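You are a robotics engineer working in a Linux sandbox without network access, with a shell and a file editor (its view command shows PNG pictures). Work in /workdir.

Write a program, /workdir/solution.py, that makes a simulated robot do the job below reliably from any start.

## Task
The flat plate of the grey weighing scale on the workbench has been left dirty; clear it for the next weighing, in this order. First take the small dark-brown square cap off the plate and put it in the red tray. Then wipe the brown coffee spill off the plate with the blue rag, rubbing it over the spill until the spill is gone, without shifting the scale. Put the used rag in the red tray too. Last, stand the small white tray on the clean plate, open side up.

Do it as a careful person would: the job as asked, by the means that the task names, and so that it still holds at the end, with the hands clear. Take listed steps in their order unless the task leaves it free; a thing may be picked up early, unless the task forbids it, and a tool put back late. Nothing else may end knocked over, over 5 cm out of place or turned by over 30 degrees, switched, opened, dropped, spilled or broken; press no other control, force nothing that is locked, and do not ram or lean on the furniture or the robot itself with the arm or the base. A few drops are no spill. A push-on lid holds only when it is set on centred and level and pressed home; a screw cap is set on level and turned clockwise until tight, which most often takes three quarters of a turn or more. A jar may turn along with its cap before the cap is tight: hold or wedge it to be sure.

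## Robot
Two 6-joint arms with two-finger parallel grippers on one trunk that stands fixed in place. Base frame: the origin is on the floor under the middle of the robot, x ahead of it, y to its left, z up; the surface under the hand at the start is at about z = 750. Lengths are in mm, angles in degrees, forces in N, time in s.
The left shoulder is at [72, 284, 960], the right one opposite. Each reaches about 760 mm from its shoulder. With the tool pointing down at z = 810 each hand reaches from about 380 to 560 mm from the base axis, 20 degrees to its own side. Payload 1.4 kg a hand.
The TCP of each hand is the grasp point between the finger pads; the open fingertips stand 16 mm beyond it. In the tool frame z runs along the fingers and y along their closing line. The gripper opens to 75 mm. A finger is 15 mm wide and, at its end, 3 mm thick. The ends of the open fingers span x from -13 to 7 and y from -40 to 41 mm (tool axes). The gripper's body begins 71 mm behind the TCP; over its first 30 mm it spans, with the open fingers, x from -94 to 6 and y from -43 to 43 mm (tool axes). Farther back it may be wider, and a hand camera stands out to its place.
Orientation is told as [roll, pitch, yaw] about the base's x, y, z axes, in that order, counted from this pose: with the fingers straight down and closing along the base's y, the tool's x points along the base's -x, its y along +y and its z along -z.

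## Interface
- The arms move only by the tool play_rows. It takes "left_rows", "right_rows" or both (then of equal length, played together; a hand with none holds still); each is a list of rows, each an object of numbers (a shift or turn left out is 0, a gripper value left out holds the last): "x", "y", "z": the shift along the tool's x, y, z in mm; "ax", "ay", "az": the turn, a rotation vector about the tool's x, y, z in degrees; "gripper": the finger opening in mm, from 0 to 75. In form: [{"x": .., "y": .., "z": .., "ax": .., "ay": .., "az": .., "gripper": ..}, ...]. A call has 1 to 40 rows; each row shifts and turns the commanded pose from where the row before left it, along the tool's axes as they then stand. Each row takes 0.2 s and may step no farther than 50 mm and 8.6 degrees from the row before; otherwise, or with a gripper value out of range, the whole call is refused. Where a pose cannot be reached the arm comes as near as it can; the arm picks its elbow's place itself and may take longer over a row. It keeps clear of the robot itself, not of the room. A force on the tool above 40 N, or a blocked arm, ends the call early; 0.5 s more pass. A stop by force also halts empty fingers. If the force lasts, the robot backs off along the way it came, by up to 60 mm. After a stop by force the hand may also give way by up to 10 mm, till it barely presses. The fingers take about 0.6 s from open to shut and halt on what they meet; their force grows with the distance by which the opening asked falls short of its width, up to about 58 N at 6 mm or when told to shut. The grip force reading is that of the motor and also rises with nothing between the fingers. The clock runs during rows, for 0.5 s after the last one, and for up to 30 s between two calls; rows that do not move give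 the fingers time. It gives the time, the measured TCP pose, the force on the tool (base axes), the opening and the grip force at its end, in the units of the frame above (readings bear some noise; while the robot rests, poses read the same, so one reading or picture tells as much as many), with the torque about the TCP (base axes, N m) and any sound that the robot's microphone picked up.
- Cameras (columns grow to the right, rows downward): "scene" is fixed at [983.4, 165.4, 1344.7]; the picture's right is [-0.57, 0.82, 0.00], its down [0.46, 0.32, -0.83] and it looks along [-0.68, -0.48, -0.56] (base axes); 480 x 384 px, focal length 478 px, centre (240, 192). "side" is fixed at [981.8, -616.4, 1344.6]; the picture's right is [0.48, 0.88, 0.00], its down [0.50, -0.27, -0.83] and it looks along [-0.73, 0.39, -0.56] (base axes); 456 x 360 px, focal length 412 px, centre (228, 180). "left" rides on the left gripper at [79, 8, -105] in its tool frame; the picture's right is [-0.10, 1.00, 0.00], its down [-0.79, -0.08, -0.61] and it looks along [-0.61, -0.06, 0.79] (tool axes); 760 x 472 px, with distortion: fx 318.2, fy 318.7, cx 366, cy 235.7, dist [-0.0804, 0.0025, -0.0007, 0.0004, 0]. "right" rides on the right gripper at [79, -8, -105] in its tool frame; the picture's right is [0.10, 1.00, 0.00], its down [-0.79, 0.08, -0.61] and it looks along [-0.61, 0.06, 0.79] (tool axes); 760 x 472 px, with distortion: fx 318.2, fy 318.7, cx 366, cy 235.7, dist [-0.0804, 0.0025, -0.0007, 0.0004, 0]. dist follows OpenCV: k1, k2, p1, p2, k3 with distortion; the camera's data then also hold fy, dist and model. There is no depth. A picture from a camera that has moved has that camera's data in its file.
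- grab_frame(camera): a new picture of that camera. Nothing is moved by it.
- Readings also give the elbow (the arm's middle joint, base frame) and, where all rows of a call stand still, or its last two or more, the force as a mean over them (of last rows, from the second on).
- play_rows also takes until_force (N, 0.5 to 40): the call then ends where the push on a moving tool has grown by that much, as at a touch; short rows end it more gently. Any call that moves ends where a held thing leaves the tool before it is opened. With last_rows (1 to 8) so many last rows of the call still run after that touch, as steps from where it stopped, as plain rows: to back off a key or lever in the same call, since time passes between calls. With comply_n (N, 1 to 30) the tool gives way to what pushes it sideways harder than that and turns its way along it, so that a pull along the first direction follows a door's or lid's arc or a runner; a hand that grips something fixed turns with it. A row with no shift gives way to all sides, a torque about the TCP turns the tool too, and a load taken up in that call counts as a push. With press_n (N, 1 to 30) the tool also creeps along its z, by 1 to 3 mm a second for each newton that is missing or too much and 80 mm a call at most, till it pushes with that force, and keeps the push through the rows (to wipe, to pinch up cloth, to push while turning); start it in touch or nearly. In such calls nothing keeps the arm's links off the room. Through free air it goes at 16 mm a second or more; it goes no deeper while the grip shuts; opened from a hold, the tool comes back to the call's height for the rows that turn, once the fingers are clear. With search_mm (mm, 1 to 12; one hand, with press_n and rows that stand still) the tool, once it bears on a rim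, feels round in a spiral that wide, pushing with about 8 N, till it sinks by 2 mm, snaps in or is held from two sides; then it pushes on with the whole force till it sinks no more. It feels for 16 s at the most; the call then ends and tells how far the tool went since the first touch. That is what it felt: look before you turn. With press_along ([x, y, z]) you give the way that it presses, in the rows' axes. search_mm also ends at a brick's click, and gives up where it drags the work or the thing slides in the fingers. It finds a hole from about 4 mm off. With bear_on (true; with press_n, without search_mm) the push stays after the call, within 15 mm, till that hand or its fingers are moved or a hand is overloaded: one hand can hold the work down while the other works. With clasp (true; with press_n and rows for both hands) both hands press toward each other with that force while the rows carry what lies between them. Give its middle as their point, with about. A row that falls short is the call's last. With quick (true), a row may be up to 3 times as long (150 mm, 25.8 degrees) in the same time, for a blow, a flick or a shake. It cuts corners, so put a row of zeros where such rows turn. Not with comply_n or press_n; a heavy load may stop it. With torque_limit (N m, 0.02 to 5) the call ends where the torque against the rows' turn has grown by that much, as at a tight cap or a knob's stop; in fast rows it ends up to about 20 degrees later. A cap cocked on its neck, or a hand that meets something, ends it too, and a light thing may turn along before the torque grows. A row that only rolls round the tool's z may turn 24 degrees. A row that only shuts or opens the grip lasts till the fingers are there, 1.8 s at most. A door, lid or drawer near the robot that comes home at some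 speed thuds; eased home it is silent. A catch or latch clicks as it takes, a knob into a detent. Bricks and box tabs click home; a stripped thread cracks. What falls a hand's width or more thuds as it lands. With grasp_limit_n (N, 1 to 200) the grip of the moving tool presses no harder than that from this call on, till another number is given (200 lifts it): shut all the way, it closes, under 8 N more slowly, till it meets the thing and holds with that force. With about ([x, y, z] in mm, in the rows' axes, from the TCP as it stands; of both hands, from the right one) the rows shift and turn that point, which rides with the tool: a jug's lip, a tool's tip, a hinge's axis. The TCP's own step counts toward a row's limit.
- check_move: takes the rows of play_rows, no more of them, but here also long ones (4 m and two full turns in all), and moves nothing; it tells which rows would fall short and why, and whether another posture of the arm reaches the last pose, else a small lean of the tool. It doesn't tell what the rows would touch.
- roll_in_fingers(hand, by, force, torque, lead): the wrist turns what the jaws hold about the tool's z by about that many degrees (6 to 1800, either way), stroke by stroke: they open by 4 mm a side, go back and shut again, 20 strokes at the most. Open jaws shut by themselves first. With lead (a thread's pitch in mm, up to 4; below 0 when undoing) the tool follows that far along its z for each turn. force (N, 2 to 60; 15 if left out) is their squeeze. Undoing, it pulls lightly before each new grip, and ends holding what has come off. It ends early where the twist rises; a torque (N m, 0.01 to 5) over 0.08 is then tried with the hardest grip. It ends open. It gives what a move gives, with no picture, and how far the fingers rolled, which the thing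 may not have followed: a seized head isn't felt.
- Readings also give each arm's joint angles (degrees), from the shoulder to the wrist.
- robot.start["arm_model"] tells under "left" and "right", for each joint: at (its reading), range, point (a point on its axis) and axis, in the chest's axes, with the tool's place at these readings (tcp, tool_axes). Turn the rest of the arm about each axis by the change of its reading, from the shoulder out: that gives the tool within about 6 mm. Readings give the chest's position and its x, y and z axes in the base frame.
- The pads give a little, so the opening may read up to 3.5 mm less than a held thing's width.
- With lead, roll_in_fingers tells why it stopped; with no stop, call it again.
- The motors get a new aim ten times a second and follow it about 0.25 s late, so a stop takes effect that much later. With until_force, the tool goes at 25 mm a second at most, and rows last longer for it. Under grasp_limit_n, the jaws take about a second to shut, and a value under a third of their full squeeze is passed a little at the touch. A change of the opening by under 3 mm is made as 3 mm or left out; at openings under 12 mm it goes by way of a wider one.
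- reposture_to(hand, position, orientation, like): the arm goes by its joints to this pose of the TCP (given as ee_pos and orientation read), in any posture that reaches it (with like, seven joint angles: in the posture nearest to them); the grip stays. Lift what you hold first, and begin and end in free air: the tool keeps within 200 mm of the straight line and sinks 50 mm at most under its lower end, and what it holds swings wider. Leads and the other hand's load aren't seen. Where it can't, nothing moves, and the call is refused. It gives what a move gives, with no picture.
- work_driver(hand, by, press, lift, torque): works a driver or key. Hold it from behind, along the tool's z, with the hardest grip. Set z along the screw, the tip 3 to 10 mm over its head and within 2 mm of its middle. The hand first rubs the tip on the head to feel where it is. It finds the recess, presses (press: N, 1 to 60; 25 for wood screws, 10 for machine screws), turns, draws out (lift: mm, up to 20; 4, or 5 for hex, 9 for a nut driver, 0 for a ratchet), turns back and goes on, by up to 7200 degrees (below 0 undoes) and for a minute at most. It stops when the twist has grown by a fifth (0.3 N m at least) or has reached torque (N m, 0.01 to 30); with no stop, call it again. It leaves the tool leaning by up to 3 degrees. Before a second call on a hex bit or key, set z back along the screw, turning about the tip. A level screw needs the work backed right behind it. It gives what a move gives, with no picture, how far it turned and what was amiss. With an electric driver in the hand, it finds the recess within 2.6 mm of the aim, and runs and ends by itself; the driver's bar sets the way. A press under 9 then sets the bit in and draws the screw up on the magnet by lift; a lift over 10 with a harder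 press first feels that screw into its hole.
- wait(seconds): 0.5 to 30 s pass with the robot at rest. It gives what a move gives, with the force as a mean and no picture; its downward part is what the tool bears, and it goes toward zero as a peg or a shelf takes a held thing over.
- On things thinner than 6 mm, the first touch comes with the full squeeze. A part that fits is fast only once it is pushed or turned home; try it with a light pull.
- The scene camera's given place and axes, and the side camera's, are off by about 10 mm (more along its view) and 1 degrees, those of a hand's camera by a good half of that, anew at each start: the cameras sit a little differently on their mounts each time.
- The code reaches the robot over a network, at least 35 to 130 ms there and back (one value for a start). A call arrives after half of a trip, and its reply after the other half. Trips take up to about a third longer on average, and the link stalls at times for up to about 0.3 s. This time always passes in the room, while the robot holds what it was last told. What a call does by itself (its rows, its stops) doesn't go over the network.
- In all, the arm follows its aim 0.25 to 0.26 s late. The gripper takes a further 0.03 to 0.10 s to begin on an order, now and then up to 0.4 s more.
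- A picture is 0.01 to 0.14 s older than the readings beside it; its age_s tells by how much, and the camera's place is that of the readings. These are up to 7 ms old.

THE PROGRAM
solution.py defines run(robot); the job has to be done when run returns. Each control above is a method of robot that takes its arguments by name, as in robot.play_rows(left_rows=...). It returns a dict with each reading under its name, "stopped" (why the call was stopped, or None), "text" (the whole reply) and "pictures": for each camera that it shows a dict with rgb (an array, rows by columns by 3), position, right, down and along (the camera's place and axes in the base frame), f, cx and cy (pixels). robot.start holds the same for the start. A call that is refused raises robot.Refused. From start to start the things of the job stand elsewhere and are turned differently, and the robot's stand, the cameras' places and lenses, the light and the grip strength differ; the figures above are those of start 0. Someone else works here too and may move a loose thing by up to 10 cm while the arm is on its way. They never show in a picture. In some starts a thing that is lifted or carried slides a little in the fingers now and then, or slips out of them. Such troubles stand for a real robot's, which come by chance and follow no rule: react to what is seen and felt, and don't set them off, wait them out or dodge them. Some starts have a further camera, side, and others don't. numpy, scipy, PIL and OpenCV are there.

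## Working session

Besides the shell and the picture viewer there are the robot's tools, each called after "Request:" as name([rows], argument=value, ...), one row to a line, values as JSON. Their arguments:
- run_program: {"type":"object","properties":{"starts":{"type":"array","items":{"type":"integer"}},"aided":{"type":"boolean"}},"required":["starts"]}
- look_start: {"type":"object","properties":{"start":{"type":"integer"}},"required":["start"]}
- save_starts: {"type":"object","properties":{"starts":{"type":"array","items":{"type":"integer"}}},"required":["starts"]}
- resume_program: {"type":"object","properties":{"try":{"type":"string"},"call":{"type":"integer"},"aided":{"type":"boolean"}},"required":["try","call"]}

Start 0 reads:
time_s: 0.0
left_ee_pos: [270.9, -38.6, 978.4]
left_orientation: [-0.2, -0.5, -0.3]
left_contact_force: [-0.9, 0.0, -0.2]
left_wrist_torque: [0.01, 0.0, 0.01]
left_finger_gap: 75.1
left_grip_force: 0.1
left_joint angles: [53.1, 35.7, 0.0, 57.9, 86.0, 90.3, 52.9]
left_elbow: [163.9, 160.7, 1173.9]
right_ee_pos: [259.6, -362.5, 1026.2]
right_orientation: [0.6, 0.4, 0.4]
right_contact_force: [-0.1, 0.3, 0.1]
right_wrist_torque: [0.01, -0.03, -0.01]
right_finger_gap: 75.1
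right_grip_force: 0.0
right_joint angles: [-14.6, -3.2, 0.0, 97.2, 86.5, 89.5, -15.0]
right_elbow: [65.1, -301.1, 1223.9]
chest position: [0.2, 0.1, 960.1]
chest axes: [[1.0, 0.0, 0.0], [0.0, 1.0, 0.0], [0.0, 0.0, 1.0]]
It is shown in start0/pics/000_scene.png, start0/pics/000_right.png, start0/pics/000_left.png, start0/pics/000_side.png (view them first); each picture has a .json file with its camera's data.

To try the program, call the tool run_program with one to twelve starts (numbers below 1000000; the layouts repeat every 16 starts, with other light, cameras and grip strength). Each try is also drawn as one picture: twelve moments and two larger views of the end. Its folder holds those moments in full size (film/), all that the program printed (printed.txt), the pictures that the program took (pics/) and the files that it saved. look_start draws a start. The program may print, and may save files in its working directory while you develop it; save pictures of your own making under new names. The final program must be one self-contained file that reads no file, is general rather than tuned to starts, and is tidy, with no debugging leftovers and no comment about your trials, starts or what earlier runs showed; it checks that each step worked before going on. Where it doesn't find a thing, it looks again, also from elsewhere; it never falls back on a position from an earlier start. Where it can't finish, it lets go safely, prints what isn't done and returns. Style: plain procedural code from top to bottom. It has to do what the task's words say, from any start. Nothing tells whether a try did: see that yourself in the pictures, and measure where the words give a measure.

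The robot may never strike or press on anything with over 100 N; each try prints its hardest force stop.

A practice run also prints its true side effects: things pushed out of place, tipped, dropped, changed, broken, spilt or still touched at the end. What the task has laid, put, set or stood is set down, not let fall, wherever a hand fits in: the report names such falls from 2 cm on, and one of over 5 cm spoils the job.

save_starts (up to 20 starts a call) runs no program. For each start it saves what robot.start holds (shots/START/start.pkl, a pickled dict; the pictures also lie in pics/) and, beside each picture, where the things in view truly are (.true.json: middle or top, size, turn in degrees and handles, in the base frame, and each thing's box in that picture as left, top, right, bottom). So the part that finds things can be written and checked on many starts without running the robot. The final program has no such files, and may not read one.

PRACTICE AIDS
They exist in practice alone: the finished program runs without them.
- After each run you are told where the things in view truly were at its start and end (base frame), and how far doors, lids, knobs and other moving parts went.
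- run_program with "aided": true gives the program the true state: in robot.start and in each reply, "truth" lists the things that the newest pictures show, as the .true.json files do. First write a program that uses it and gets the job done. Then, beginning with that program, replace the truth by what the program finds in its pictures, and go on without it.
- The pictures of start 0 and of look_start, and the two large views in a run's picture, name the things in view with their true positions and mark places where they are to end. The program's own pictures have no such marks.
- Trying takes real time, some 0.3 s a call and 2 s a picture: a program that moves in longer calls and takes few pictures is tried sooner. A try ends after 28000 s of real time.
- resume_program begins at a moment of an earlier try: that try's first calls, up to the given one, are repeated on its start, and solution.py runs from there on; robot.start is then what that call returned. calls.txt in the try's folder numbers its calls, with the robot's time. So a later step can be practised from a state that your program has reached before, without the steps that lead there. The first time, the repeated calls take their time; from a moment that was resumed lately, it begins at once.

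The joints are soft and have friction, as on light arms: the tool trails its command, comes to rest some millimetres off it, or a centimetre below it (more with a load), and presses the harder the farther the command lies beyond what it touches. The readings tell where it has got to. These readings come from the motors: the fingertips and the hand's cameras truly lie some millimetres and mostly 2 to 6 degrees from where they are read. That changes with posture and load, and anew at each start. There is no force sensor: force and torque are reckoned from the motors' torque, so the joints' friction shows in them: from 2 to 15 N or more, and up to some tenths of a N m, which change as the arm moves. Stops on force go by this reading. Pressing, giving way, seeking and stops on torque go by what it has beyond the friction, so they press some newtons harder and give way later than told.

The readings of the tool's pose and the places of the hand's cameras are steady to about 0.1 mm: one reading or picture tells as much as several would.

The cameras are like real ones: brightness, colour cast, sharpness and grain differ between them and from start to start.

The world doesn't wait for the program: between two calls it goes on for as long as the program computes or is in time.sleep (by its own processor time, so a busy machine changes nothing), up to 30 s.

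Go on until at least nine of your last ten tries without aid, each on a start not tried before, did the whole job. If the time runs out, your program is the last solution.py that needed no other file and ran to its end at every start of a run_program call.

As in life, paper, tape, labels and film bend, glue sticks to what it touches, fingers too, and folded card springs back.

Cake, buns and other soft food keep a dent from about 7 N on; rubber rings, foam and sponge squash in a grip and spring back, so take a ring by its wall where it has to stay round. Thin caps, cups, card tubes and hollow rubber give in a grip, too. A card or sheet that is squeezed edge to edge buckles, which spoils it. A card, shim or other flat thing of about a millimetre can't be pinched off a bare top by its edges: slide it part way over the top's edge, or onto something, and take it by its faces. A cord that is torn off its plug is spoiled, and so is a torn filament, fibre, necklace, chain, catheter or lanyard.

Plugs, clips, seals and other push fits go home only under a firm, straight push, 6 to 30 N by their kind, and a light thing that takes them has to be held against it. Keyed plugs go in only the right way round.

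```bash
cd /workdir; ls -laR . | head -50; cat start0/pics/*.json; nproc; python3 -V; pip list 2>/dev/null
```

```text
.:
total 16
drwxr-xr-x  4 agent agent 4096 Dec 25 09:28 .
drwxr-xr-x 22 root  root  4096 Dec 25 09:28 ..
drwxr-xr-x  2 agent agent 4096 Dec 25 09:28 pics
drwxr-xr-x  3 agent agent 4096 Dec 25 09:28 start0

./pics:
total 8
drwxr-xr-x 2 agent agent 4096 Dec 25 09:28 .
drwxr-xr-x 4 agent agent 4096 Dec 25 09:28 ..

./start0:
total 12
drwxr-xr-x 3 agent agent 4096 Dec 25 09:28 .
drwxr-xr-x 4 agent agent 4096 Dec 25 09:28 ..
drwxr-xr-x 2 agent agent 4096 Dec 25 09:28 pics

./start0/pics:
total 1484
drwxr-xr-x 2 agent agent   4096 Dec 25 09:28 .
drwxr-xr-x 3 agent agent   4096 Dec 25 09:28 ..
-rw-r--r-- 1 agent agent    275 Jan  1  1970 000_left.json
-rw-r--r-- 1 agent agent 524277 Jan  1  1970 000_left.png
-rw-r--r-- 1 agent agent    274 Jan  1  1970 000_right.json
-rw-r--r-- 1 agent agent 437259 Jan  1  1970 000_right.png
-rw-r--r-- 1 agent agent    196 Jan  1  1970 000_scene.json
-rw-r--r-- 1 agent agent 268558 Jan  1  1970 000_scene.png
-rw-r--r-- 1 agent agent    195 Jan  1  1970 000_side.json
-rw-r--r-- 1 agent agent 258471 Jan  1  1970 000_side.png
{"position": [191.0, -30.5, 1082.6], "right": [0.103, 0.9947, -0.0005], "down": [0.7824, -0.0807, 0.6175], "along": [0.6142, -0.064, -0.7865], "f": 318.2, "cx": 366.0, "cy": 235.7, "fy": 318.7, "dist": [-0.0804, 0.0025, -0.0007, 0.0004, 0], "model": "radial", "age_s": 0.037}{"position": [181.3, -371.8, 1131.9], "right": [-0.1032, 0.9946, 0.0136], "down": [0.7925, 0.074, 0.6054], "along": [0.6011, 0.0733, -0.7958], "f": 318.2, "cx": 366.0, "cy": 235.7, "fy": 318.7, "dist": [-0.0804, 0.0025, -0.0007, 0.0004, 0], "model": "radial", "age_s": 0.04}{"position": [983.4, 165.4, 1344.7], "right": [-0.5734, 0.8193, 0.0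], "down": [0.4562, 0.3192, -0.8306], "along": [-0.6805, -0.4763, -0.5568], "f": 477.5, "cx": 240.0, "cy": 192.0, "age_s": 0.069}{"position": [981.8, -616.4, 1344.6], "right": [0.4753, 0.8798, 0.0], "down": [0.4961, -0.268, -0.8259], "along": [-0.7267, 0.3925, -0.5638], "f": 411.6, "cx": 228.0, "cy": 180.0, "age_s": 0.096}2
Python 3.13.15
```

View /workdir/start0/pics/000_scene.png

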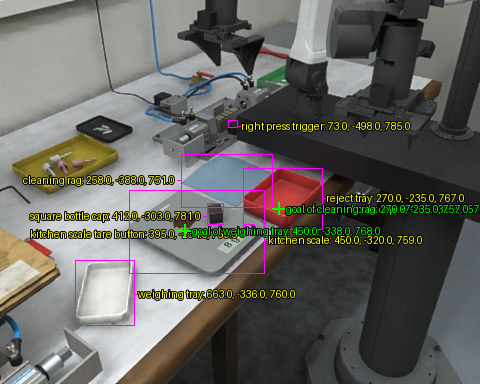

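View /workdir/start0/pics/000_side.png

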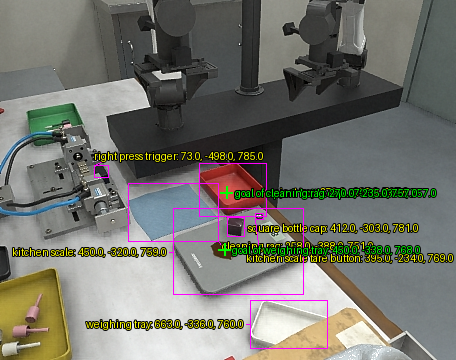

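View /workdir/start0/pics/000_left.png

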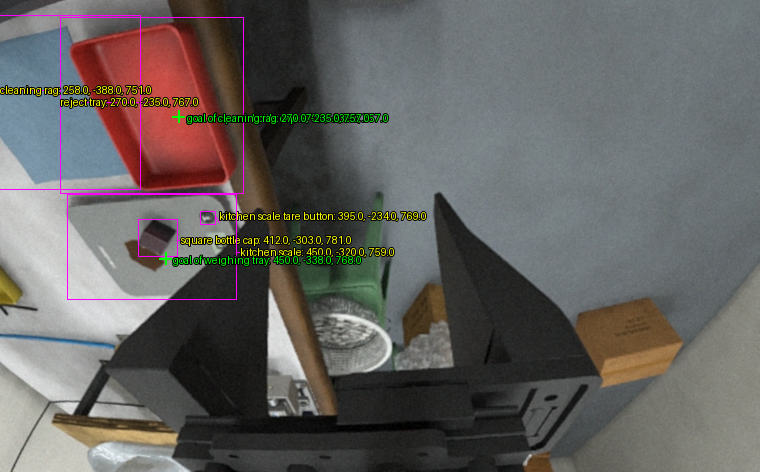

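View /workdir/start0/pics/000_right.png

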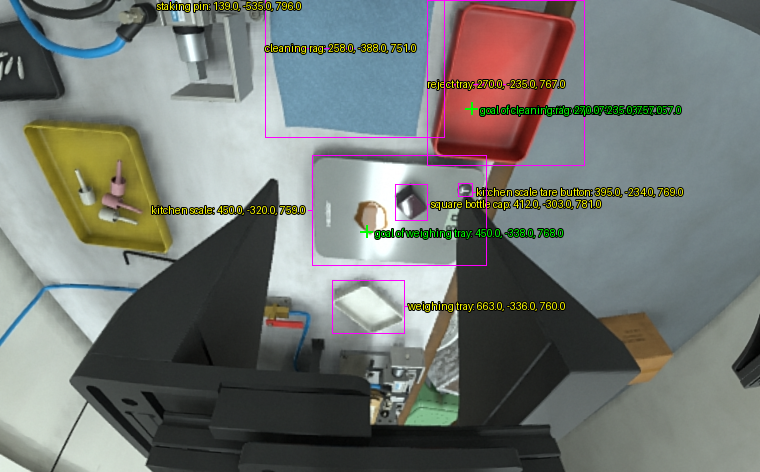

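Request:
save_starts(starts=[0,1,2,3,4,5,6,7,8,9,10,11,12,13,14,15])

```text
shots/0: start.pkl, pics/000_scene.true.json, pics/000_right.true.json, pics/000_left.true.json, pics/000_side.true.json
shots/1: start.pkl, pics/000_scene.true.json, pics/000_right.true.json, pics/000_left.true.json, pics/000_side.true.json
shots/2: start.pkl, pics/000_scene.true.json, pics/000_right.true.json, pics/000_left.true.json, pics/000_side.true.json
shots/3: start.pkl, pics/000_scene.true.json, pics/000_right.true.json, pics/000_left.true.json, pics/000_side.true.json
shots/4: start.pkl, pics/000_scene.true.json, pics/000_right.true.json, pics/000_left.true.json, pics/000_side.true.json
shots/5: start.pkl, pics/000_scene.true.json, pics/000_right.true.json, pics/000_left.true.json, pics/000_side.true.json
shots/6: start.pkl, pics/000_scene.true.json, pics/000_right.true.json, pics/000_left.true.json, pics/000_side.true.json
shots/7: start.pkl, pics/000_scene.true.json, pics/000_right.true.json, pics/000_left.true.json, pics/000_side.true.json
shots/8: start.pkl, pics/000_scene.true.json, pics/000_right.true.json, pics/000_left.true.json, pics/000_side.true.json
shots/9: start.pkl, pics/000_scene.true.json, pics/000_right.true.json, pics/000_left.true.json, pics/000_side.true.json
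shots/10: start.pkl, pics/000_scene.true.json, pics/000_right.true.json, pics/000_left.true.json, pics/000_side.true.json
shots/11: start.pkl, pics/000_scene.true.json, pics/000_right.true.json, pics/000_left.true.json, pics/000_side.true.json
shots/12: start.pkl, pics/000_scene.true.json, pics/000_right.true.json, pics/000_left.true.json, pics/000_side.true.json
shots/13: start.pkl, pics/000_scene.true.json, pics/000_right.true.json, pics/000_left.true.json, pics/000_side.true.json
shots/14: start.pkl, pics/000_scene.true.json, pics/000_right.true.json, pics/000_left.true.json, pics/000_side.true.json
shots/15: start.pkl, pics/000_scene.true.json, pics/000_right.true.json, pics/000_left.true.json, pics/000_side.true.json
```

```bash
cd /workdir; ls shots/0 shots/0/pics; cat shots/0/pics/000_scene.true.json; echo; cat shots/0/pics/000_right.true.json; python3 -c "
import pickle
d=pickle.load(open('shots/0/start.pkl','rb'))
for k,v in d.items():
    if k=='pictures':
        for c,p in v.items(): print(c,{a:(b if a!='rgb' else b.shape) for a,b in p.items()})
    else: print(k,':',v)
"; python3 -c "import cv2,scipy,numpy;print(cv2.__version__,scipy.__version__,numpy.__version__)"; python3 -c "import matplotlib"; python3 -c "import sklearn";python3 -c "import torch"; python3 -c "import mujoco"; free -g
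```

```text
shots/0:
pics
start.pkl

shots/0/pics:
000_left.json
000_left.png
000_left.true.json
000_right.json
000_right.png
000_right.true.json
000_scene.json
000_scene.png
000_scene.true.json
000_side.json
000_side.png
000_side.true.json
{"time_s": 0.0, "things": [{"name": "square bottle cap", "centre": [412.0, -303.0, 781.0], "size": [31.0, 27.0, 26.0], "yaw": 47.0, "tilt": 0, "foot_top_z": [768.0, 794.0], "box": [207, 203, 223, 224]}, {"name": "reject tray", "centre": [270.0, -235.0, 767.0], "size": [150.0, 110.0, 35.0], "yaw": -180.0, "tilt": 0, "foot_top_z": [750.0, 785.0], "box": [243, 168, 322, 229]}, {"name": "cleaning rag", "centre": [258.0, -388.0, 751.0], "corners": [[181.0, -466.0, 753.0], [338.0, -463.0, 751.0], [337.0, -306.0, 751.0], [180.0, -309.0, 751.0]], "top_z": 753.0, "own_corners": [[337.0, -306.0, 751.0], [180.0, -309.0, 751.0], [181.0, -466.0, 753.0], [338.0, -463.0, 751.0]], "lies_open": 1.0, "box": [181, 154, 272, 207]}, {"name": "weighing tray", "centre": [663.0, -336.0, 760.0], "size": [125.0, 80.0, 20.0], "yaw": -138.0, "tilt": 0, "foot_top_z": [750.0, 770.0], "box": [75, 260, 134, 325]}, {"name": "kitchen scale pan", "top": [450.0, -338.0, 768.0], "size": [146.0, 140.0], "yaw": -180.0}, {"name": "staking pin", "centre": [139.0, -535.0, 796.0], "moves": "slides", "axis": [-1.0, 0.0, 0.0], "now": -0.0, "shut_open": [0.0, 6.0]}, {"name": "kitchen scale tare button", "centre": [395.0, -234.0, 769.0], "handles": [[395.0, -234.0, 771.0]], "moves": "slides", "axis": [0.0, 0.0, -1.0], "now": -0.0, "shut_open": [0.0, 2.0], "box": [244, 224, 254, 230]}, {"name": "kitchen scale", "centre": [450.0, -320.0, 759.0], "size": [170.0, 220.0, 18.0], "yaw": -180.0, "tilt": 0, "foot_top_z": [750.0, 768.0], "box": [129, 190, 264, 273]}, {"name": "right press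 trigger", "centre": [73.0, -498.0, 785.0], "moves": "slides", "axis": [0.0, 0.0, -1.0], "now": -0.0, "shut_open": [0.0, 3.0], "box": [228, 120, 237, 127]}]}
{"time_s": 0.0, "things": [{"name": "square bottle cap", "centre": [412.0, -303.0, 781.0], "size": [31.0, 27.0, 26.0], "yaw": 47.0, "tilt": 0, "foot_top_z": [768.0, 794.0], "box": [395, 184, 427, 220]}, {"name": "reject tray", "centre": [270.0, -235.0, 767.0], "size": [150.0, 110.0, 35.0], "yaw": -180.0, "tilt": 0, "foot_top_z": [750.0, 785.0], "box": [427, 0, 584, 165]}, {"name": "cleaning rag", "centre": [258.0, -388.0, 751.0], "corners": [[181.0, -466.0, 753.0], [338.0, -463.0, 751.0], [337.0, -306.0, 751.0], [180.0, -309.0, 751.0]], "top_z": 753.0, "own_corners": [[337.0, -306.0, 751.0], [180.0, -309.0, 751.0], [181.0, -466.0, 753.0], [338.0, -463.0, 751.0]], "lies_open": 1.0, "box": [265, -37, 444, 137]}, {"name": "weighing tray", "centre": [663.0, -336.0, 760.0], "size": [125.0, 80.0, 20.0], "yaw": -138.0, "tilt": 0, "foot_top_z": [750.0, 770.0], "box": [332, 280, 404, 333]}, {"name": "kitchen scale pan", "top": [450.0, -338.0, 768.0], "size": [146.0, 140.0], "yaw": -180.0}, {"name": "staking pin", "centre": [139.0, -535.0, 796.0], "moves": "slides", "axis": [-1.0, 0.0, 0.0], "now": -0.0, "shut_open": [0.0, 6.0], "box": [157, -124, 183, -85]}, {"name": "kitchen scale tare button", "centre": [395.0, -234.0, 769.0], "handles": [[395.0, -234.0, 771.0]], "moves": "slides", "axis": [0.0, 0.0, -1.0], "now": -0.0, "shut_open": [0.0, 2.0], "box": [458, 183, 472, 196]}, {"name": "kitchen scale", "centre": [450.0, -320.0, 759.0], "size": [170.0, 220.0, 18.0], "yaw": -180.0, "tilt": 0, "foot_top_z": [750.0, 768.0], "box": [312, 155, 486, 265]}, {"name": "right press trigger", "centre": [73.0, -498.0, 785.0], "moves": "slides",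 "axis": [0.0, 0.0, -1.0], "now": -0.0, "shut_open": [0.0, 3.0]}]}stopped : None
text : time_s: 0.0
left_ee_pos: [270.9, -38.6, 978.4]
left_orientation: [-0.2, -0.5, -0.3]
left_contact_force: [-0.9, 0.0, -0.2]
left_wrist_torque: [0.01, 0.0, 0.01]
left_finger_gap: 75.1
left_grip_force: 0.1
left_joint angles: [53.1, 35.7, 0.0, 57.9, 86.0, 90.3, 52.9]
left_elbow: [163.9, 160.7, 1173.9]
right_ee_pos: [259.6, -362.5, 1026.2]
right_orientation: [0.6, 0.4, 0.4]
right_contact_force: [-0.1, 0.3, 0.1]
right_wrist_torque: [0.01, -0.03, -0.01]
right_finger_gap: 75.1
right_grip_force: 0.0
right_joint angles: [-14.6, -3.2, 0.0, 97.2, 86.5, 89.5, -15.0]
right_elbow: [65.1, -301.1, 1223.9]
chest position: [0.2, 0.1, 960.1]
chest axes: [[1.0, 0.0, 0.0], [0.0, 1.0, 0.0], [0.0, 0.0, 1.0]]
time_s : 0.0
left_ee_pos : [270.9, -38.6, 978.4]
left_orientation : [-0.2, -0.5, -0.3]
left_contact_force : [-0.9, 0.0, -0.2]
left_wrist_torque : [0.01, 0.0, 0.01]
left_finger_gap : 75.1
left_grip_force : 0.1
left_joint angles : [53.1, 35.7, 0.0, 57.9, 86.0, 90.3, 52.9]
left_elbow : [163.9, 160.7, 1173.9]
right_ee_pos : [259.6, -362.5, 1026.2]
right_orientation : [0.6, 0.4, 0.4]
right_contact_force : [-0.1, 0.3, 0.1]
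right_wrist_torque : [0.01, -0.03, -0.01]
right_finger_gap : 75.1
right_grip_force : 0.0
right_joint angles : [-14.6, -3.2, 0.0, 97.2, 86.5, 89.5, -15.0]
right_elbow : [65.1, -301.1, 1223.9]
chest position : [0.2, 0.1, 960.1]
chest axes : [[1.0, 0.0, 0.0], [0.0, 1.0, 0.0], [0.0, 0.0, 1.0]]
scene {'position': array([ 983.4,  165.4, 1344.7]), 'right': array([-0.5734,  0.8193,  0.    ]), 'down': array([ 0.4562,  0.3192, -0.8306]), 'along': array([-0.6805, -0.4763, -0.5568]), 'f': 477.5, 'cx': 240.0, 'cy': 192.0, 'age_s': 0.069, 'rgb': (384, 480, 3)}
right {'position': array([ 181.3, -371.8, 1131.9]), 'right': array([-0.1032,  0.9946,  0.0136]), 'down': array([0.7925, 0.074 , 0.6054]), 'along': array([ 0.6011,  0.0733, -0.7958]), 'f': 318.2, 'cx': 366.0, 'cy': 235.7, 'fy': 318.7, 'dist': array([-0.0804,  0.0025, -0.0007,  0.0004,  0.    ]), 'model': 'radial', 'age_s': 0.04, 'rgb': (472, 760, 3)}
left {'position': array([ 191. ,  -30.5, 1082.6]), 'right': array([ 1.030e-01,  9.947e-01, -5.000e-04]), 'down': array([ 0.7824, -0.0807,  0.6175]), 'along': array([ 0.6142, -0.064 , -0.7865]), 'f': 318.2, 'cx': 366.0, 'cy': 235.7, 'fy': 318.7, 'dist': array([-0.0804,  0.0025, -0.0007,  0.0004,  0.    ]), 'model': 'radial', 'age_s': 0.037, 'rgb': (472, 760, 3)}
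side {'position': array([ 981.8, -616.4, 1344.6]), 'right': array([0.4753, 0.8798, 0.    ]), 'down': array([ 0.4961, -0.268 , -0.8259]), 'along': array([-0.7267,  0.3925, -0.5638]), 'f': 411.6, 'cx': 228.0, 'cy': 180.0, 'age_s': 0.096, 'rgb': (360, 456, 3)}
arm_model : {'left': {'at': [53.15, 35.66, 0.0, 57.92, 85.96, 90.3, 52.89], 'range': [[-148.0, 173.0], [-88.0, 118.0], [0.0, 0.0], [2.0, 175.0], [-88.0, 88.0], [2.0, 178.0], [-118.0, 118.0]], 'point': [[60.0, 300.0, -40.9], [72.0, 284.0, 0.0], [72.0, 284.0, 0.0], [164.3, 160.8, 214.5], [313.2, -37.8, 259.0], [337.3, -69.9, 185.4], [313.9, -38.4, 149.7]], 'axis': [[0.0, 0.0, -1.0], [0.8002, 0.5998, 0.0], [0.0, 0.0, 0.0], [0.8002, 0.5998, 0.0], [0.8002, 0.5998, 0.0], [0.5998, -0.8001, 0.0078], [-0.0089, 0.0032, 1.0]], 'slides': [False, False, False, False, False, False, False], 'tcp': [271.0, -38.6, 18.4], 'tool_axes': [[-1.0, 0.0045, -0.0089], [0.0045, 1.0, -0.0031], [0.0089, -0.0032, -1.0]]}, 'right': {'at': [-14.61, -3.19, 0.0, 97.24, 86.54, 89.5, -15.0], 'range': [[-148.0, 173.0], [-88.0, 118.0], [0.0, 0.0], [2.0, 175.0], [-88.0, 88.0], [2.0, 178.0], [-118.0, 118.0]], 'point': [[60.0, -300.0, -40.9], [79.4, -305.0, 0.0], [79.4, -305.0, 0.0], [65.1, -301.3, 263.6], [305.7, -364.0, 306.1], [343.2, -373.8, 231.7], [304.7, -363.5, 196.9]], 'axis': [[0.0, 0.0, 1.0], [0.2523, 0.9677, 0.0], [0.0, 0.0, 0.0], [0.2523, 0.9677, 0.0], [0.2523, 0.9677, 0.0], [-0.9676, 0.2523, 0.0104], [-0.0078, 0.0111, -0.9999]], 'slides': [False, False, False, False, False, False, False], 'tcp': [259.7, -362.3, 66.2], 'tool_axes': [[-0.9999, -0.0068, 0.0077], [-0.0067, 0.9999, 0.0111], [-0.0078, 0.0111, -0.9999]]}}
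4.12.0 1.16.1 2.3.5
               total        used        free      shared  buff/cache   available
Mem:               3           0           3           0           0           3
Swap:              0           0           0Traceback (most recent call last):
  File "<string>", line 1, in <module>
    import matplotlib
ModuleNotFoundError: No module named 'matplotlib'
Traceback (most recent call last):
  File "<string>", line 1, in <module>
    import sklearn
ModuleNotFoundError: No module named 'sklearn'
Traceback (most recent call last):
  File "<string>", line 1, in <module>
    import torch
ModuleNotFoundError: No module named 'torch'
```

```bash
cd /workdir; mkdir -p dev; cat > dev/lay.py <<'E'
import pickle,json,glob,numpy as np,cv2,sys
def truth(s):
    T={}
    for f in glob.glob(f'shots/{s}/pics/*.true.json'):
        for t in json.load(open(f))['things']: T[t['name']]=t
    return T
if __name__=='__main__':
  for s in map(int,sys.argv[1:]):
    d=pickle.load(open(f'shots/{s}/start.pkl','rb'));T=truth(s)
    print('==',s,list(d['pictures']),'L',d['left_ee_pos'],'R',d['right_ee_pos'],d['right_orientation'],'scene',d['pictures']['scene']['position'],d['pictures']['scene']['f'],'side',d['pictures']['side']['position'] if 'side' in d['pictures'] else None)
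    for n,t in T.items():
        print('    ',n,t.get('centre',t.get('top')),t.get('size',t.get('corners')),t.get('yaw'),t.get('tilt'),t.get('foot_top_z'))
E
python3 dev/lay.py $(seq 0 15)
```

```text
== 0 ['scene', 'right', 'left', 'side'] L [270.9, -38.6, 978.4] R [259.6, -362.5, 1026.2] [0.6, 0.4, 0.4] scene [ 983.4  165.4 1344.7] 477.5 side [ 981.8 -616.4 1344.6]
     square bottle cap [412.0, -303.0, 781.0] [31.0, 27.0, 26.0] 47.0 0 [768.0, 794.0]
     reject tray [270.0, -235.0, 767.0] [150.0, 110.0, 35.0] -180.0 0 [750.0, 785.0]
     cleaning rag [258.0, -388.0, 751.0] [[181.0, -466.0, 753.0], [338.0, -463.0, 751.0], [337.0, -306.0, 751.0], [180.0, -309.0, 751.0]] None None None
     weighing tray [663.0, -336.0, 760.0] [125.0, 80.0, 20.0] -138.0 0 [750.0, 770.0]
     kitchen scale pan [450.0, -338.0, 768.0] [146.0, 140.0] -180.0 None None
     staking pin [139.0, -535.0, 796.0] None None None None
     kitchen scale tare button [395.0, -234.0, 769.0] None None None None
     kitchen scale [450.0, -320.0, 759.0] [170.0, 220.0, 18.0] -180.0 0 [750.0, 768.0]
     right press trigger [73.0, -498.0, 785.0] None None None None
== 1 ['scene', 'right', 'left', 'side'] L [307.7, 389.2, 975.3] R [272.0, 29.0, 978.3] [0.1, -0.5, 0.2] scene [   7.7  870.  1438. ] 446.0 side [ 704.5  112.2 1436.9]
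     square bottle cap [205.0, 300.0, 781.0] [31.0, 27.0, 26.0] 61.0 0 [768.0, 794.0]
     reject tray [247.0, 124.0, 767.0] [150.0, 110.0, 35.0] -48.0 0 [750.0, 785.0]
     cleaning rag [375.0, 245.0, 751.0] [[485.0, 245.0, 753.0], [371.0, 354.0, 751.0], [261.0, 242.0, 751.0], [374.0, 134.0, 751.0]] None None None
     weighing tray [55.0, 501.0, 760.0] [125.0, 80.0, 20.0] -7.0 0 [750.0, 770.0]
     kitchen scale pan [204.0, 345.0, 768.0] [146.0, 140.0] -45.0 None None
     kitchen scale [191.0, 332.0, 759.0] [170.0, 220.0, 18.0] -45.0 0 [750.0, 768.0]
     kitchen scale tare button [169.0, 233.0, 769.0] None None None None
     middle press air lever [145.0, 614.0, 794.0] None None None None
     wand stem [514.0, 631.0, 763.0] [18.0, 18.0, 54.0] 39.0 90 [751.0, 774.0]
     parts tray [488.0, 615.0, 762.0] [200.0, 150.0, 25.0] -48.0 0 [750.0, 775.0]
     right press trigger [583.0, 192.0, 785.0] None None None None
     hex key [375.0, 714.0, 752.0] [95.0, 36.0, 5.0] 35.0 0 [750.0, 755.0]
     tip tray [661.0, 541.0, 757.0] [140.0, 90.0, 14.0] 45.0 0 [750.0, 764.0]
== 2 ['scene', 'right', 'left', 'side'] L [270.6, -30.9, 978.9] R [227.7, -321.0, 975.1] [0.2, 0.0, 0.6] scene [ 825.  -382.6 1607. ] 389.6 side [1192.2  221.2 1619.3]
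     square bottle cap [365.0, -314.0, 781.0] [31.0, 27.0, 26.0] -4.0 0 [768.0, 794.0]
     reject tray [220.0, -235.0, 767.0] [150.0, 110.0, 35.0] -180.0 0 [750.0, 785.0]
     cleaning rag [208.0, -388.0, 751.0] [[131.0, -466.0, 753.0], [288.0, -463.0, 751.0], [287.0, -306.0, 751.0], [130.0, -309.0, 751.0]] None None None
     weighing tray [620.0, -405.0, 760.0] [125.0, 80.0, 20.0] 49.0 0 [750.0, 770.0]
     kitchen scale pan [400.0, -338.0, 768.0] [146.0, 140.0] -180.0 None None
     kitchen scale tare button [345.0, -234.0, 769.0] None None None None
     kitchen scale [400.0, -320.0, 759.0] [170.0, 220.0, 18.0] -180.0 0 [750.0, 768.0]
     staking pin [89.0, -535.0, 796.0] None None None None
     right press trigger [23.0, -498.0, 785.0] None None None None
== 3 ['scene', 'right', 'left', 'side'] L [270.4, -31.2, 977.9] R [271.4, -342.3, 1018.2] [0.4, 0.1, 0.6] scene [1221.3   24.9 1656.6] 527.5 side [ 906.9 -514.9 1434.3]
     square bottle cap [395.0, -285.0, 781.0] [31.0, 27.0, 26.0] -101.0 0 [768.0, 794.0]
     reject tray [270.0, -235.0, 767.0] [150.0, 110.0, 35.0] -180.0 0 [750.0, 785.0]
     cleaning rag [258.0, -388.0, 751.0] [[181.0, -466.0, 753.0], [338.0, -463.0, 751.0], [337.0, -306.0, 751.0], [180.0, -309.0, 751.0]] None None None
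     weighing tray [629.0, -341.0, 760.0] [125.0, 80.0, 20.0] -75.0 0 [750.0, 770.0]
     kitchen scale pan [450.0, -338.0, 768.0] [146.0, 140.0] -180.0 None None
     kitchen scale tare button [395.0, -234.0, 769.0] None None None None
     kitchen scale [450.0, -320.0, 759.0] [170.0, 220.0, 18.0] -180.0 0 [750.0, 768.0]
     staking pin [139.0, -535.0, 796.0] None None None None
     right press trigger [73.0, -498.0, 785.0] None None None None
== 4 ['scene', 'right', 'left', 'side'] L [272.2, -13.3, 978.8] R [309.3, -402.7, 999.8] [-0.3, -0.2, 0.6] scene [ 940.6 -192.8 1498.1] 375.8 side [ 936.   383.3 1745.8]
     square bottle cap [394.0, -319.0, 781.0] [31.0, 27.0, 26.0] 60.0 0 [768.0, 794.0]
     reject tray [253.0, -241.0, 767.0] [150.0, 110.0, 35.0] 178.0 0 [750.0, 785.0]
     cleaning rag [257.0, -388.0, 751.0] [[180.0, -466.0, 753.0], [338.0, -463.0, 751.0], [337.0, -306.0, 751.0], [180.0, -309.0, 751.0]] None None None
     weighing tray [623.0, -237.0, 760.0] [125.0, 80.0, 20.0] 129.0 0 [750.0, 770.0]
     kitchen scale pan [450.0, -338.0, 768.0] [146.0, 140.0] 180.0 None None
     kitchen scale [450.0, -320.0, 759.0] [170.0, 220.0, 18.0] 180.0 0 [750.0, 768.0]
     kitchen scale tare button [395.0, -234.0, 769.0] None None None None
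     right press trigger [73.0, -498.0, 785.0] None None None None
     wand stem [486.0, -726.0, 763.0] [18.0, 18.0, 54.0] 164.0 90 [751.0, 774.0]
     parts tray [440.0, -730.0, 762.0] [200.0, 150.0, 25.0] 177.0 0 [750.0, 775.0]
     middle press air lever [682.0, -487.0, 794.0] None None None None
== 5 ['scene', 'right', 'left', 'side'] L [271.2, -21.4, 978.3] R [304.5, -318.9, 976.4] [0.3, -0.3, 0.4] scene [ 865.9  -93.9 1531.4] 467.3 side [  61.9 -867.4 1865.7]
     square bottle cap [402.0, -313.0, 781.0] [31.0, 27.0, 26.0] -84.0 0 [768.0, 794.0]
     reject tray [270.0, -235.0, 767.0] [150.0, 110.0, 35.0] 180.0 0 [750.0, 785.0]
     cleaning rag [257.0, -388.0, 751.0] [[180.0, -466.0, 753.0], [338.0, -463.0, 751.0], [337.0, -306.0, 751.0], [180.0, -309.0, 751.0]] None None None
     weighing tray [608.0, -435.0, 760.0] [125.0, 80.0, 20.0] 98.0 0 [750.0, 770.0]
     kitchen scale pan [450.0, -338.0, 768.0] [146.0, 140.0] 180.0 None None
     kitchen scale tare button [395.0, -234.0, 769.0] None None None None
     kitchen scale [450.0, -320.0, 759.0] [170.0, 220.0, 18.0] 180.0 0 [750.0, 768.0]
     staking pin [5.0, -535.0, 796.0] None None None None
     right press trigger [73.0, -498.0, 785.0] None None None None
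== 6 ['scene', 'right', 'left', 'side'] L [268.0, -48.3, 979.8] R [275.6, -373.7, 975.9] [-0.4, -0.1, 0.4] scene [ 922.6 -500.6 1450.7] 374.9 side [ 644.2  314.7 1451.8]
     square bottle cap [411.0, -293.0, 781.0] [31.0, 27.0, 26.0] 136.0 0 [768.0, 794.0]
     reject tray [270.0, -235.0, 767.0] [150.0, 110.0, 35.0] -180.0 0 [750.0, 785.0]
     cleaning rag [258.0, -388.0, 751.0] [[181.0, -466.0, 753.0], [338.0, -463.0, 751.0], [337.0, -306.0, 751.0], [180.0, -309.0, 751.0]] None None None
     weighing tray [621.0, -370.0, 760.0] [125.0, 80.0, 20.0] -9.0 0 [750.0, 770.0]
     kitchen scale pan [450.0, -338.0, 768.0] [146.0, 140.0] -180.0 None None
     kitchen scale tare button [395.0, -234.0, 769.0] None None None None
     kitchen scale [450.0, -320.0, 759.0] [170.0, 220.0, 18.0] -180.0 0 [750.0, 768.0]
     right press trigger [73.0, -498.0, 785.0] None None None None
     wand stem [462.0, -710.0, 763.0] [18.0, 18.0, 54.0] 157.0 90 [751.0, 774.0]
== 7 ['scene', 'right', 'left', 'side'] L [273.2, -39.5, 978.8] R [248.6, -302.3, 1032.0] [0.3, 0.6, 0.6] scene [ 962.5  154.4 1407.5] 507.6 side [  88.4 -727.5 1513.1]
     square bottle cap [400.0, -303.0, 781.0] [31.0, 27.0, 26.0] 180.0 0 [768.0, 794.0]
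     reject tray [270.0, -235.0, 767.0] [150.0, 110.0, 35.0] -180.0 0 [750.0, 785.0]
     cleaning rag [258.0, -388.0, 751.0] [[181.0, -466.0, 753.0], [338.0, -463.0, 751.0], [337.0, -306.0, 751.0], [180.0, -309.0, 751.0]] None None None
     weighing tray [678.0, -381.0, 760.0] [125.0, 80.0, 20.0] -158.0 0 [750.0, 770.0]
     kitchen scale pan [450.0, -338.0, 768.0] [146.0, 140.0] -180.0 None None
     kitchen scale tare button [395.0, -234.0, 769.0] None None None None
     kitchen scale [450.0, -320.0, 759.0] [170.0, 220.0, 18.0] -180.0 0 [750.0, 768.0]
     staking pin [139.0, -535.0, 796.0] None None None None
     right press trigger [73.0, -498.0, 785.0] None None None None
== 8 ['scene', 'right', 'left', 'side'] L [270.4, -29.9, 978.1] R [262.7, -338.0, 1028.6] [0.3, -0.1, 0.5] scene [ 868.4  -59.8 1588.6] 466.9 side [ 204.6 -707.5 1588.2]
     square bottle cap [386.0, -314.0, 781.0] [31.0, 27.0, 26.0] 172.0 0 [768.0, 794.0]
     reject tray [270.0, -235.0, 767.0] [150.0, 110.0, 35.0] -180.0 0 [750.0, 785.0]
     cleaning rag [258.0, -388.0, 751.0] [[181.0, -466.0, 753.0], [338.0, -463.0, 751.0], [337.0, -306.0, 751.0], [180.0, -309.0, 751.0]] None None None
     weighing tray [668.0, -384.0, 760.0] [125.0, 80.0, 20.0] -137.0 0 [750.0, 770.0]
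     kitchen scale pan [450.0, -338.0, 768.0] [146.0, 140.0] -180.0 None None
     kitchen scale tare button [395.0, -234.0, 769.0] None None None None
     kitchen scale [450.0, -320.0, 759.0] [170.0, 220.0, 18.0] -180.0 0 [750.0, 768.0]
     staking pin [139.0, -535.0, 796.0] None None None None
     right press trigger [73.0, -498.0, 785.0] None None None None
== 9 ['scene', 'right', 'left', 'side'] L [268.2, -50.0, 978.8] R [281.9, -357.3, 1034.3] [0.2, -0.2, 0.6] scene [ 893.2 -458.9 1514.6] 379.2 side [ 157.7 -734.4 1518. ]
     square bottle cap [395.0, -302.0, 781.0] [31.0, 27.0, 26.0] -150.0 0 [768.0, 794.0]
     reject tray [270.0, -235.0, 767.0] [150.0, 110.0, 35.0] -180.0 0 [750.0, 785.0]
     cleaning rag [258.0, -388.0, 751.0] [[181.0, -466.0, 753.0], [338.0, -463.0, 751.0], [337.0, -306.0, 751.0], [180.0, -309.0, 751.0]] None None None
     weighing tray [652.0, -303.0, 760.0] [125.0, 80.0, 20.0] -109.0 0 [750.0, 770.0]
     kitchen scale pan [450.0, -338.0, 768.0] [146.0, 140.0] -180.0 None None
     kitchen scale tare button [395.0, -234.0, 769.0] None None None None
     kitchen scale [450.0, -320.0, 759.0] [170.0, 220.0, 18.0] -180.0 0 [750.0, 768.0]
     staking pin [139.0, -535.0, 796.0] None None None None
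     right press trigger [73.0, -498.0, 785.0] None None None None
== 10 ['scene', 'right', 'left', 'side'] L [271.7, -4.5, 977.9] R [258.5, -368.6, 1024.1] [-0.2, 0.5, 0.5] scene [1185.8  462.4 1504.2] 527.5 side [1130.2 -261.7 1333.1]
     square bottle cap [414.0, -303.0, 781.0] [31.0, 27.0, 26.0] -172.0 0 [768.0, 794.0]
     reject tray [270.0, -235.0, 767.0] [150.0, 110.0, 35.0] -180.0 0 [750.0, 785.0]
     cleaning rag [258.0, -388.0, 751.0] [[181.0, -466.0, 753.0], [338.0, -463.0, 751.0], [337.0, -306.0, 751.0], [180.0, -309.0, 751.0]] None None None
     weighing tray [692.0, -275.0, 760.0] [125.0, 80.0, 20.0] -46.0 0 [750.0, 770.0]
     kitchen scale pan [450.0, -338.0, 768.0] [146.0, 140.0] -180.0 None None
     staking pin [139.0, -535.0, 796.0] None None None None
     kitchen scale tare button [395.0, -234.0, 769.0] None None None None
     right press trigger [73.0, -498.0, 785.0] None None None None
     kitchen scale [450.0, -320.0, 759.0] [170.0, 220.0, 18.0] -180.0 0 [750.0, 768.0]
== 11 ['scene', 'right', 'left', 'side'] L [267.7, -46.3, 979.0] R [295.3, -424.4, 1033.9] [0.4, -0.4, -0.3] scene [1317.5 -346.8 1586.6] 527.5 side [ 887.8  170.5 1387.5]
     square bottle cap [388.0, -317.0, 781.0] [31.0, 27.0, 26.0] 87.0 0 [768.0, 794.0]
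     reject tray [270.0, -235.0, 767.0] [150.0, 110.0, 35.0] -180.0 0 [750.0, 785.0]
     cleaning rag [258.0, -388.0, 751.0] [[181.0, -466.0, 753.0], [338.0, -463.0, 751.0], [337.0, -306.0, 751.0], [180.0, -309.0, 751.0]] None None None
     weighing tray [623.0, -266.0, 760.0] [125.0, 80.0, 20.0] -63.0 0 [750.0, 770.0]
     kitchen scale pan [450.0, -338.0, 768.0] [146.0, 140.0] -180.0 None None
     kitchen scale tare button [395.0, -234.0, 769.0] None None None None
     right press trigger [73.0, -498.0, 785.0] None None None None
     kitchen scale [450.0, -320.0, 759.0] [170.0, 220.0, 18.0] -180.0 0 [750.0, 768.0]
     wand stem [433.0, -760.0, 763.0] [18.0, 18.0, 54.0] -96.0 90 [751.0, 774.0]
     parts tray [440.0, -730.0, 762.0] [200.0, 150.0, 25.0] 177.0 0 [750.0, 775.0]
     flocked tip [272.0, -780.0, 757.0] [6.0, 5.0, 28.0] 71.0 90 [753.0, 760.0]
== 12 ['scene', 'right', 'left', 'side'] L [272.7, -53.6, 978.9] R [255.6, -297.3, 975.6] [0.4, 0.7, 0.0] scene [ -90.6 -707.1 1372.2] 527.5 side [1061.6 -220.8 1372.1]
     square bottle cap [388.0, -297.0, 781.0] [31.0, 27.0, 26.0] 20.0 0 [768.0, 794.0]
     reject tray [270.0, -235.0, 767.0] [150.0, 110.0, 35.0] -180.0 0 [750.0, 785.0]
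     cleaning rag [258.0, -388.0, 751.0] [[181.0, -466.0, 753.0], [338.0, -463.0, 751.0], [337.0, -306.0, 751.0], [180.0, -309.0, 751.0]] None None None
     weighing tray [640.0, -360.0, 760.0] [125.0, 80.0, 20.0] -6.0 0 [750.0, 770.0]
     kitchen scale pan [450.0, -338.0, 768.0] [146.0, 140.0] -180.0 None None
     kitchen scale tare button [395.0, -234.0, 769.0] None None None None
     kitchen scale [450.0, -320.0, 759.0] [170.0, 220.0, 18.0] -180.0 0 [750.0, 768.0]
     staking pin [139.0, -535.0, 796.0] None None None None
     right press trigger [73.0, -498.0, 785.0] None None None None
== 13 ['scene', 'right', 'left', 'side'] L [267.2, -46.5, 978.4] R [306.2, -378.4, 976.5] [-0.5, -0.2, 0.3] scene [1024.1   70.6 1407. ] 413.2 side [1331.2 -542.6 1608. ]
     square bottle cap [396.0, -320.0, 781.0] [31.0, 27.0, 26.0] 130.0 0 [768.0, 794.0]
     reject tray [270.0, -235.0, 767.0] [150.0, 110.0, 35.0] 180.0 0 [750.0, 785.0]
     cleaning rag [257.0, -388.0, 751.0] [[180.0, -466.0, 753.0], [338.0, -463.0, 751.0], [337.0, -306.0, 751.0], [180.0, -309.0, 751.0]] None None None
     weighing tray [694.0, -276.0, 760.0] [125.0, 80.0, 20.0] 41.0 0 [750.0, 770.0]
     kitchen scale pan [450.0, -338.0, 768.0] [146.0, 140.0] 180.0 None None
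     kitchen scale [450.0, -320.0, 759.0] [170.0, 220.0, 18.0] 180.0 0 [750.0, 768.0]
     kitchen scale tare button [395.0, -234.0, 769.0] None None None None
     right press trigger [73.0, -498.0, 785.0] None None None None
     wand stem [462.0, -710.0, 763.0] [18.0, 18.0, 54.0] 157.0 90 [751.0, 774.0]
     middle press air lever [682.0, -487.0, 794.0] None None None None
     parts tray [440.0, -730.0, 762.0] [200.0, 150.0, 25.0] 177.0 0 [750.0, 775.0]
== 14 ['scene', 'right', 'left', 'side'] L [270.9, -35.3, 978.8] R [279.1, -313.0, 975.6] [0.4, 0.1, 0.5] scene [ 914.4 -504.4 1440.2] 438.6 side [1310.6   72.3 1523.8]
     square bottle cap [400.0, -283.0, 781.0] [31.0, 27.0, 26.0] -39.0 0 [768.0, 794.0]
     reject tray [270.0, -235.0, 767.0] [150.0, 110.0, 35.0] 180.0 0 [750.0, 785.0]
     cleaning rag [257.0, -388.0, 751.0] [[180.0, -466.0, 753.0], [338.0, -463.0, 751.0], [337.0, -306.0, 751.0], [180.0, -309.0, 751.0]] None None None
     weighing tray [619.0, -220.0, 760.0] [125.0, 80.0, 20.0] 58.0 0 [750.0, 770.0]
     kitchen scale pan [450.0, -338.0, 768.0] [146.0, 140.0] 180.0 None None
     kitchen scale tare button [395.0, -234.0, 769.0] None None None None
     kitchen scale [450.0, -320.0, 759.0] [170.0, 220.0, 18.0] 180.0 0 [750.0, 768.0]
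     right press trigger [73.0, -498.0, 785.0] None None None None
== 15 ['scene', 'right', 'left', 'side'] L [267.2, -50.0, 977.9] R [234.4, -316.4, 974.9] [0.1, -0.1, 0.6] scene [ 936.2 -304.9 1581. ] 355.7 side [1405.  -367.6 2163. ]
     square bottle cap [387.0, -297.0, 781.0] [31.0, 27.0, 26.0] 114.0 0 [768.0, 794.0]
     reject tray [270.0, -235.0, 767.0] [150.0, 110.0, 35.0] -180.0 0 [750.0, 785.0]
     cleaning rag [258.0, -388.0, 751.0] [[181.0, -466.0, 753.0], [338.0, -463.0, 751.0], [337.0, -306.0, 751.0], [180.0, -309.0, 751.0]] None None None
     weighing tray [698.0, -220.0, 760.0] [125.0, 80.0, 20.0] -158.0 0 [750.0, 770.0]
     kitchen scale pan [450.0, -338.0, 768.0] [146.0, 140.0] -180.0 None None
     kitchen scale tare button [395.0, -234.0, 769.0] None None None None
     staking pin [139.0, -535.0, 796.0] None None None None
     kitchen scale [450.0, -320.0, 759.0] [170.0, 220.0, 18.0] -180.0 0 [750.0, 768.0]
     right press trigger [73.0, -498.0, 785.0] None None None None
```

```bash
cd /workdir; cat > dev/mont.py <<'E'
import pickle,numpy as np,cv2,sys
cam=sys.argv[1]; out=sys.argv[2]; cols=int(sys.argv[3]); ims=[]
for s in map(int,sys.argv[4:]):
    d=pickle.load(open(f'shots/{s}/start.pkl','rb'))
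    if cam in d['pictures']:
        im=d['pictures'][cam]['rgb'][:,:,::-1].copy()
        cv2.putText(im,str(s),(5,20),0,0.7,(0,255,255),2); ims.append(im)
h=max(i.shape[0] for i in ims);w=max(i.shape[1] for i in ims)
rows=(len(ims)+cols-1)//cols
M=np.zeros((rows*h,cols*w,3),np.uint8)
for k,i in enumerate(ims): M[k//cols*h:k//cols*h+i.shape[0],k%cols*w:k%cols*w+i.shape[1]]=i
cv2.imwrite(out,M)
E
python3 dev/mont.py scene dev/m_scene.png 4 $(seq 0 15); python3 dev/mont.py right dev/m_right.png 3 $(seq 0 8)
```

```text
(no output)
```

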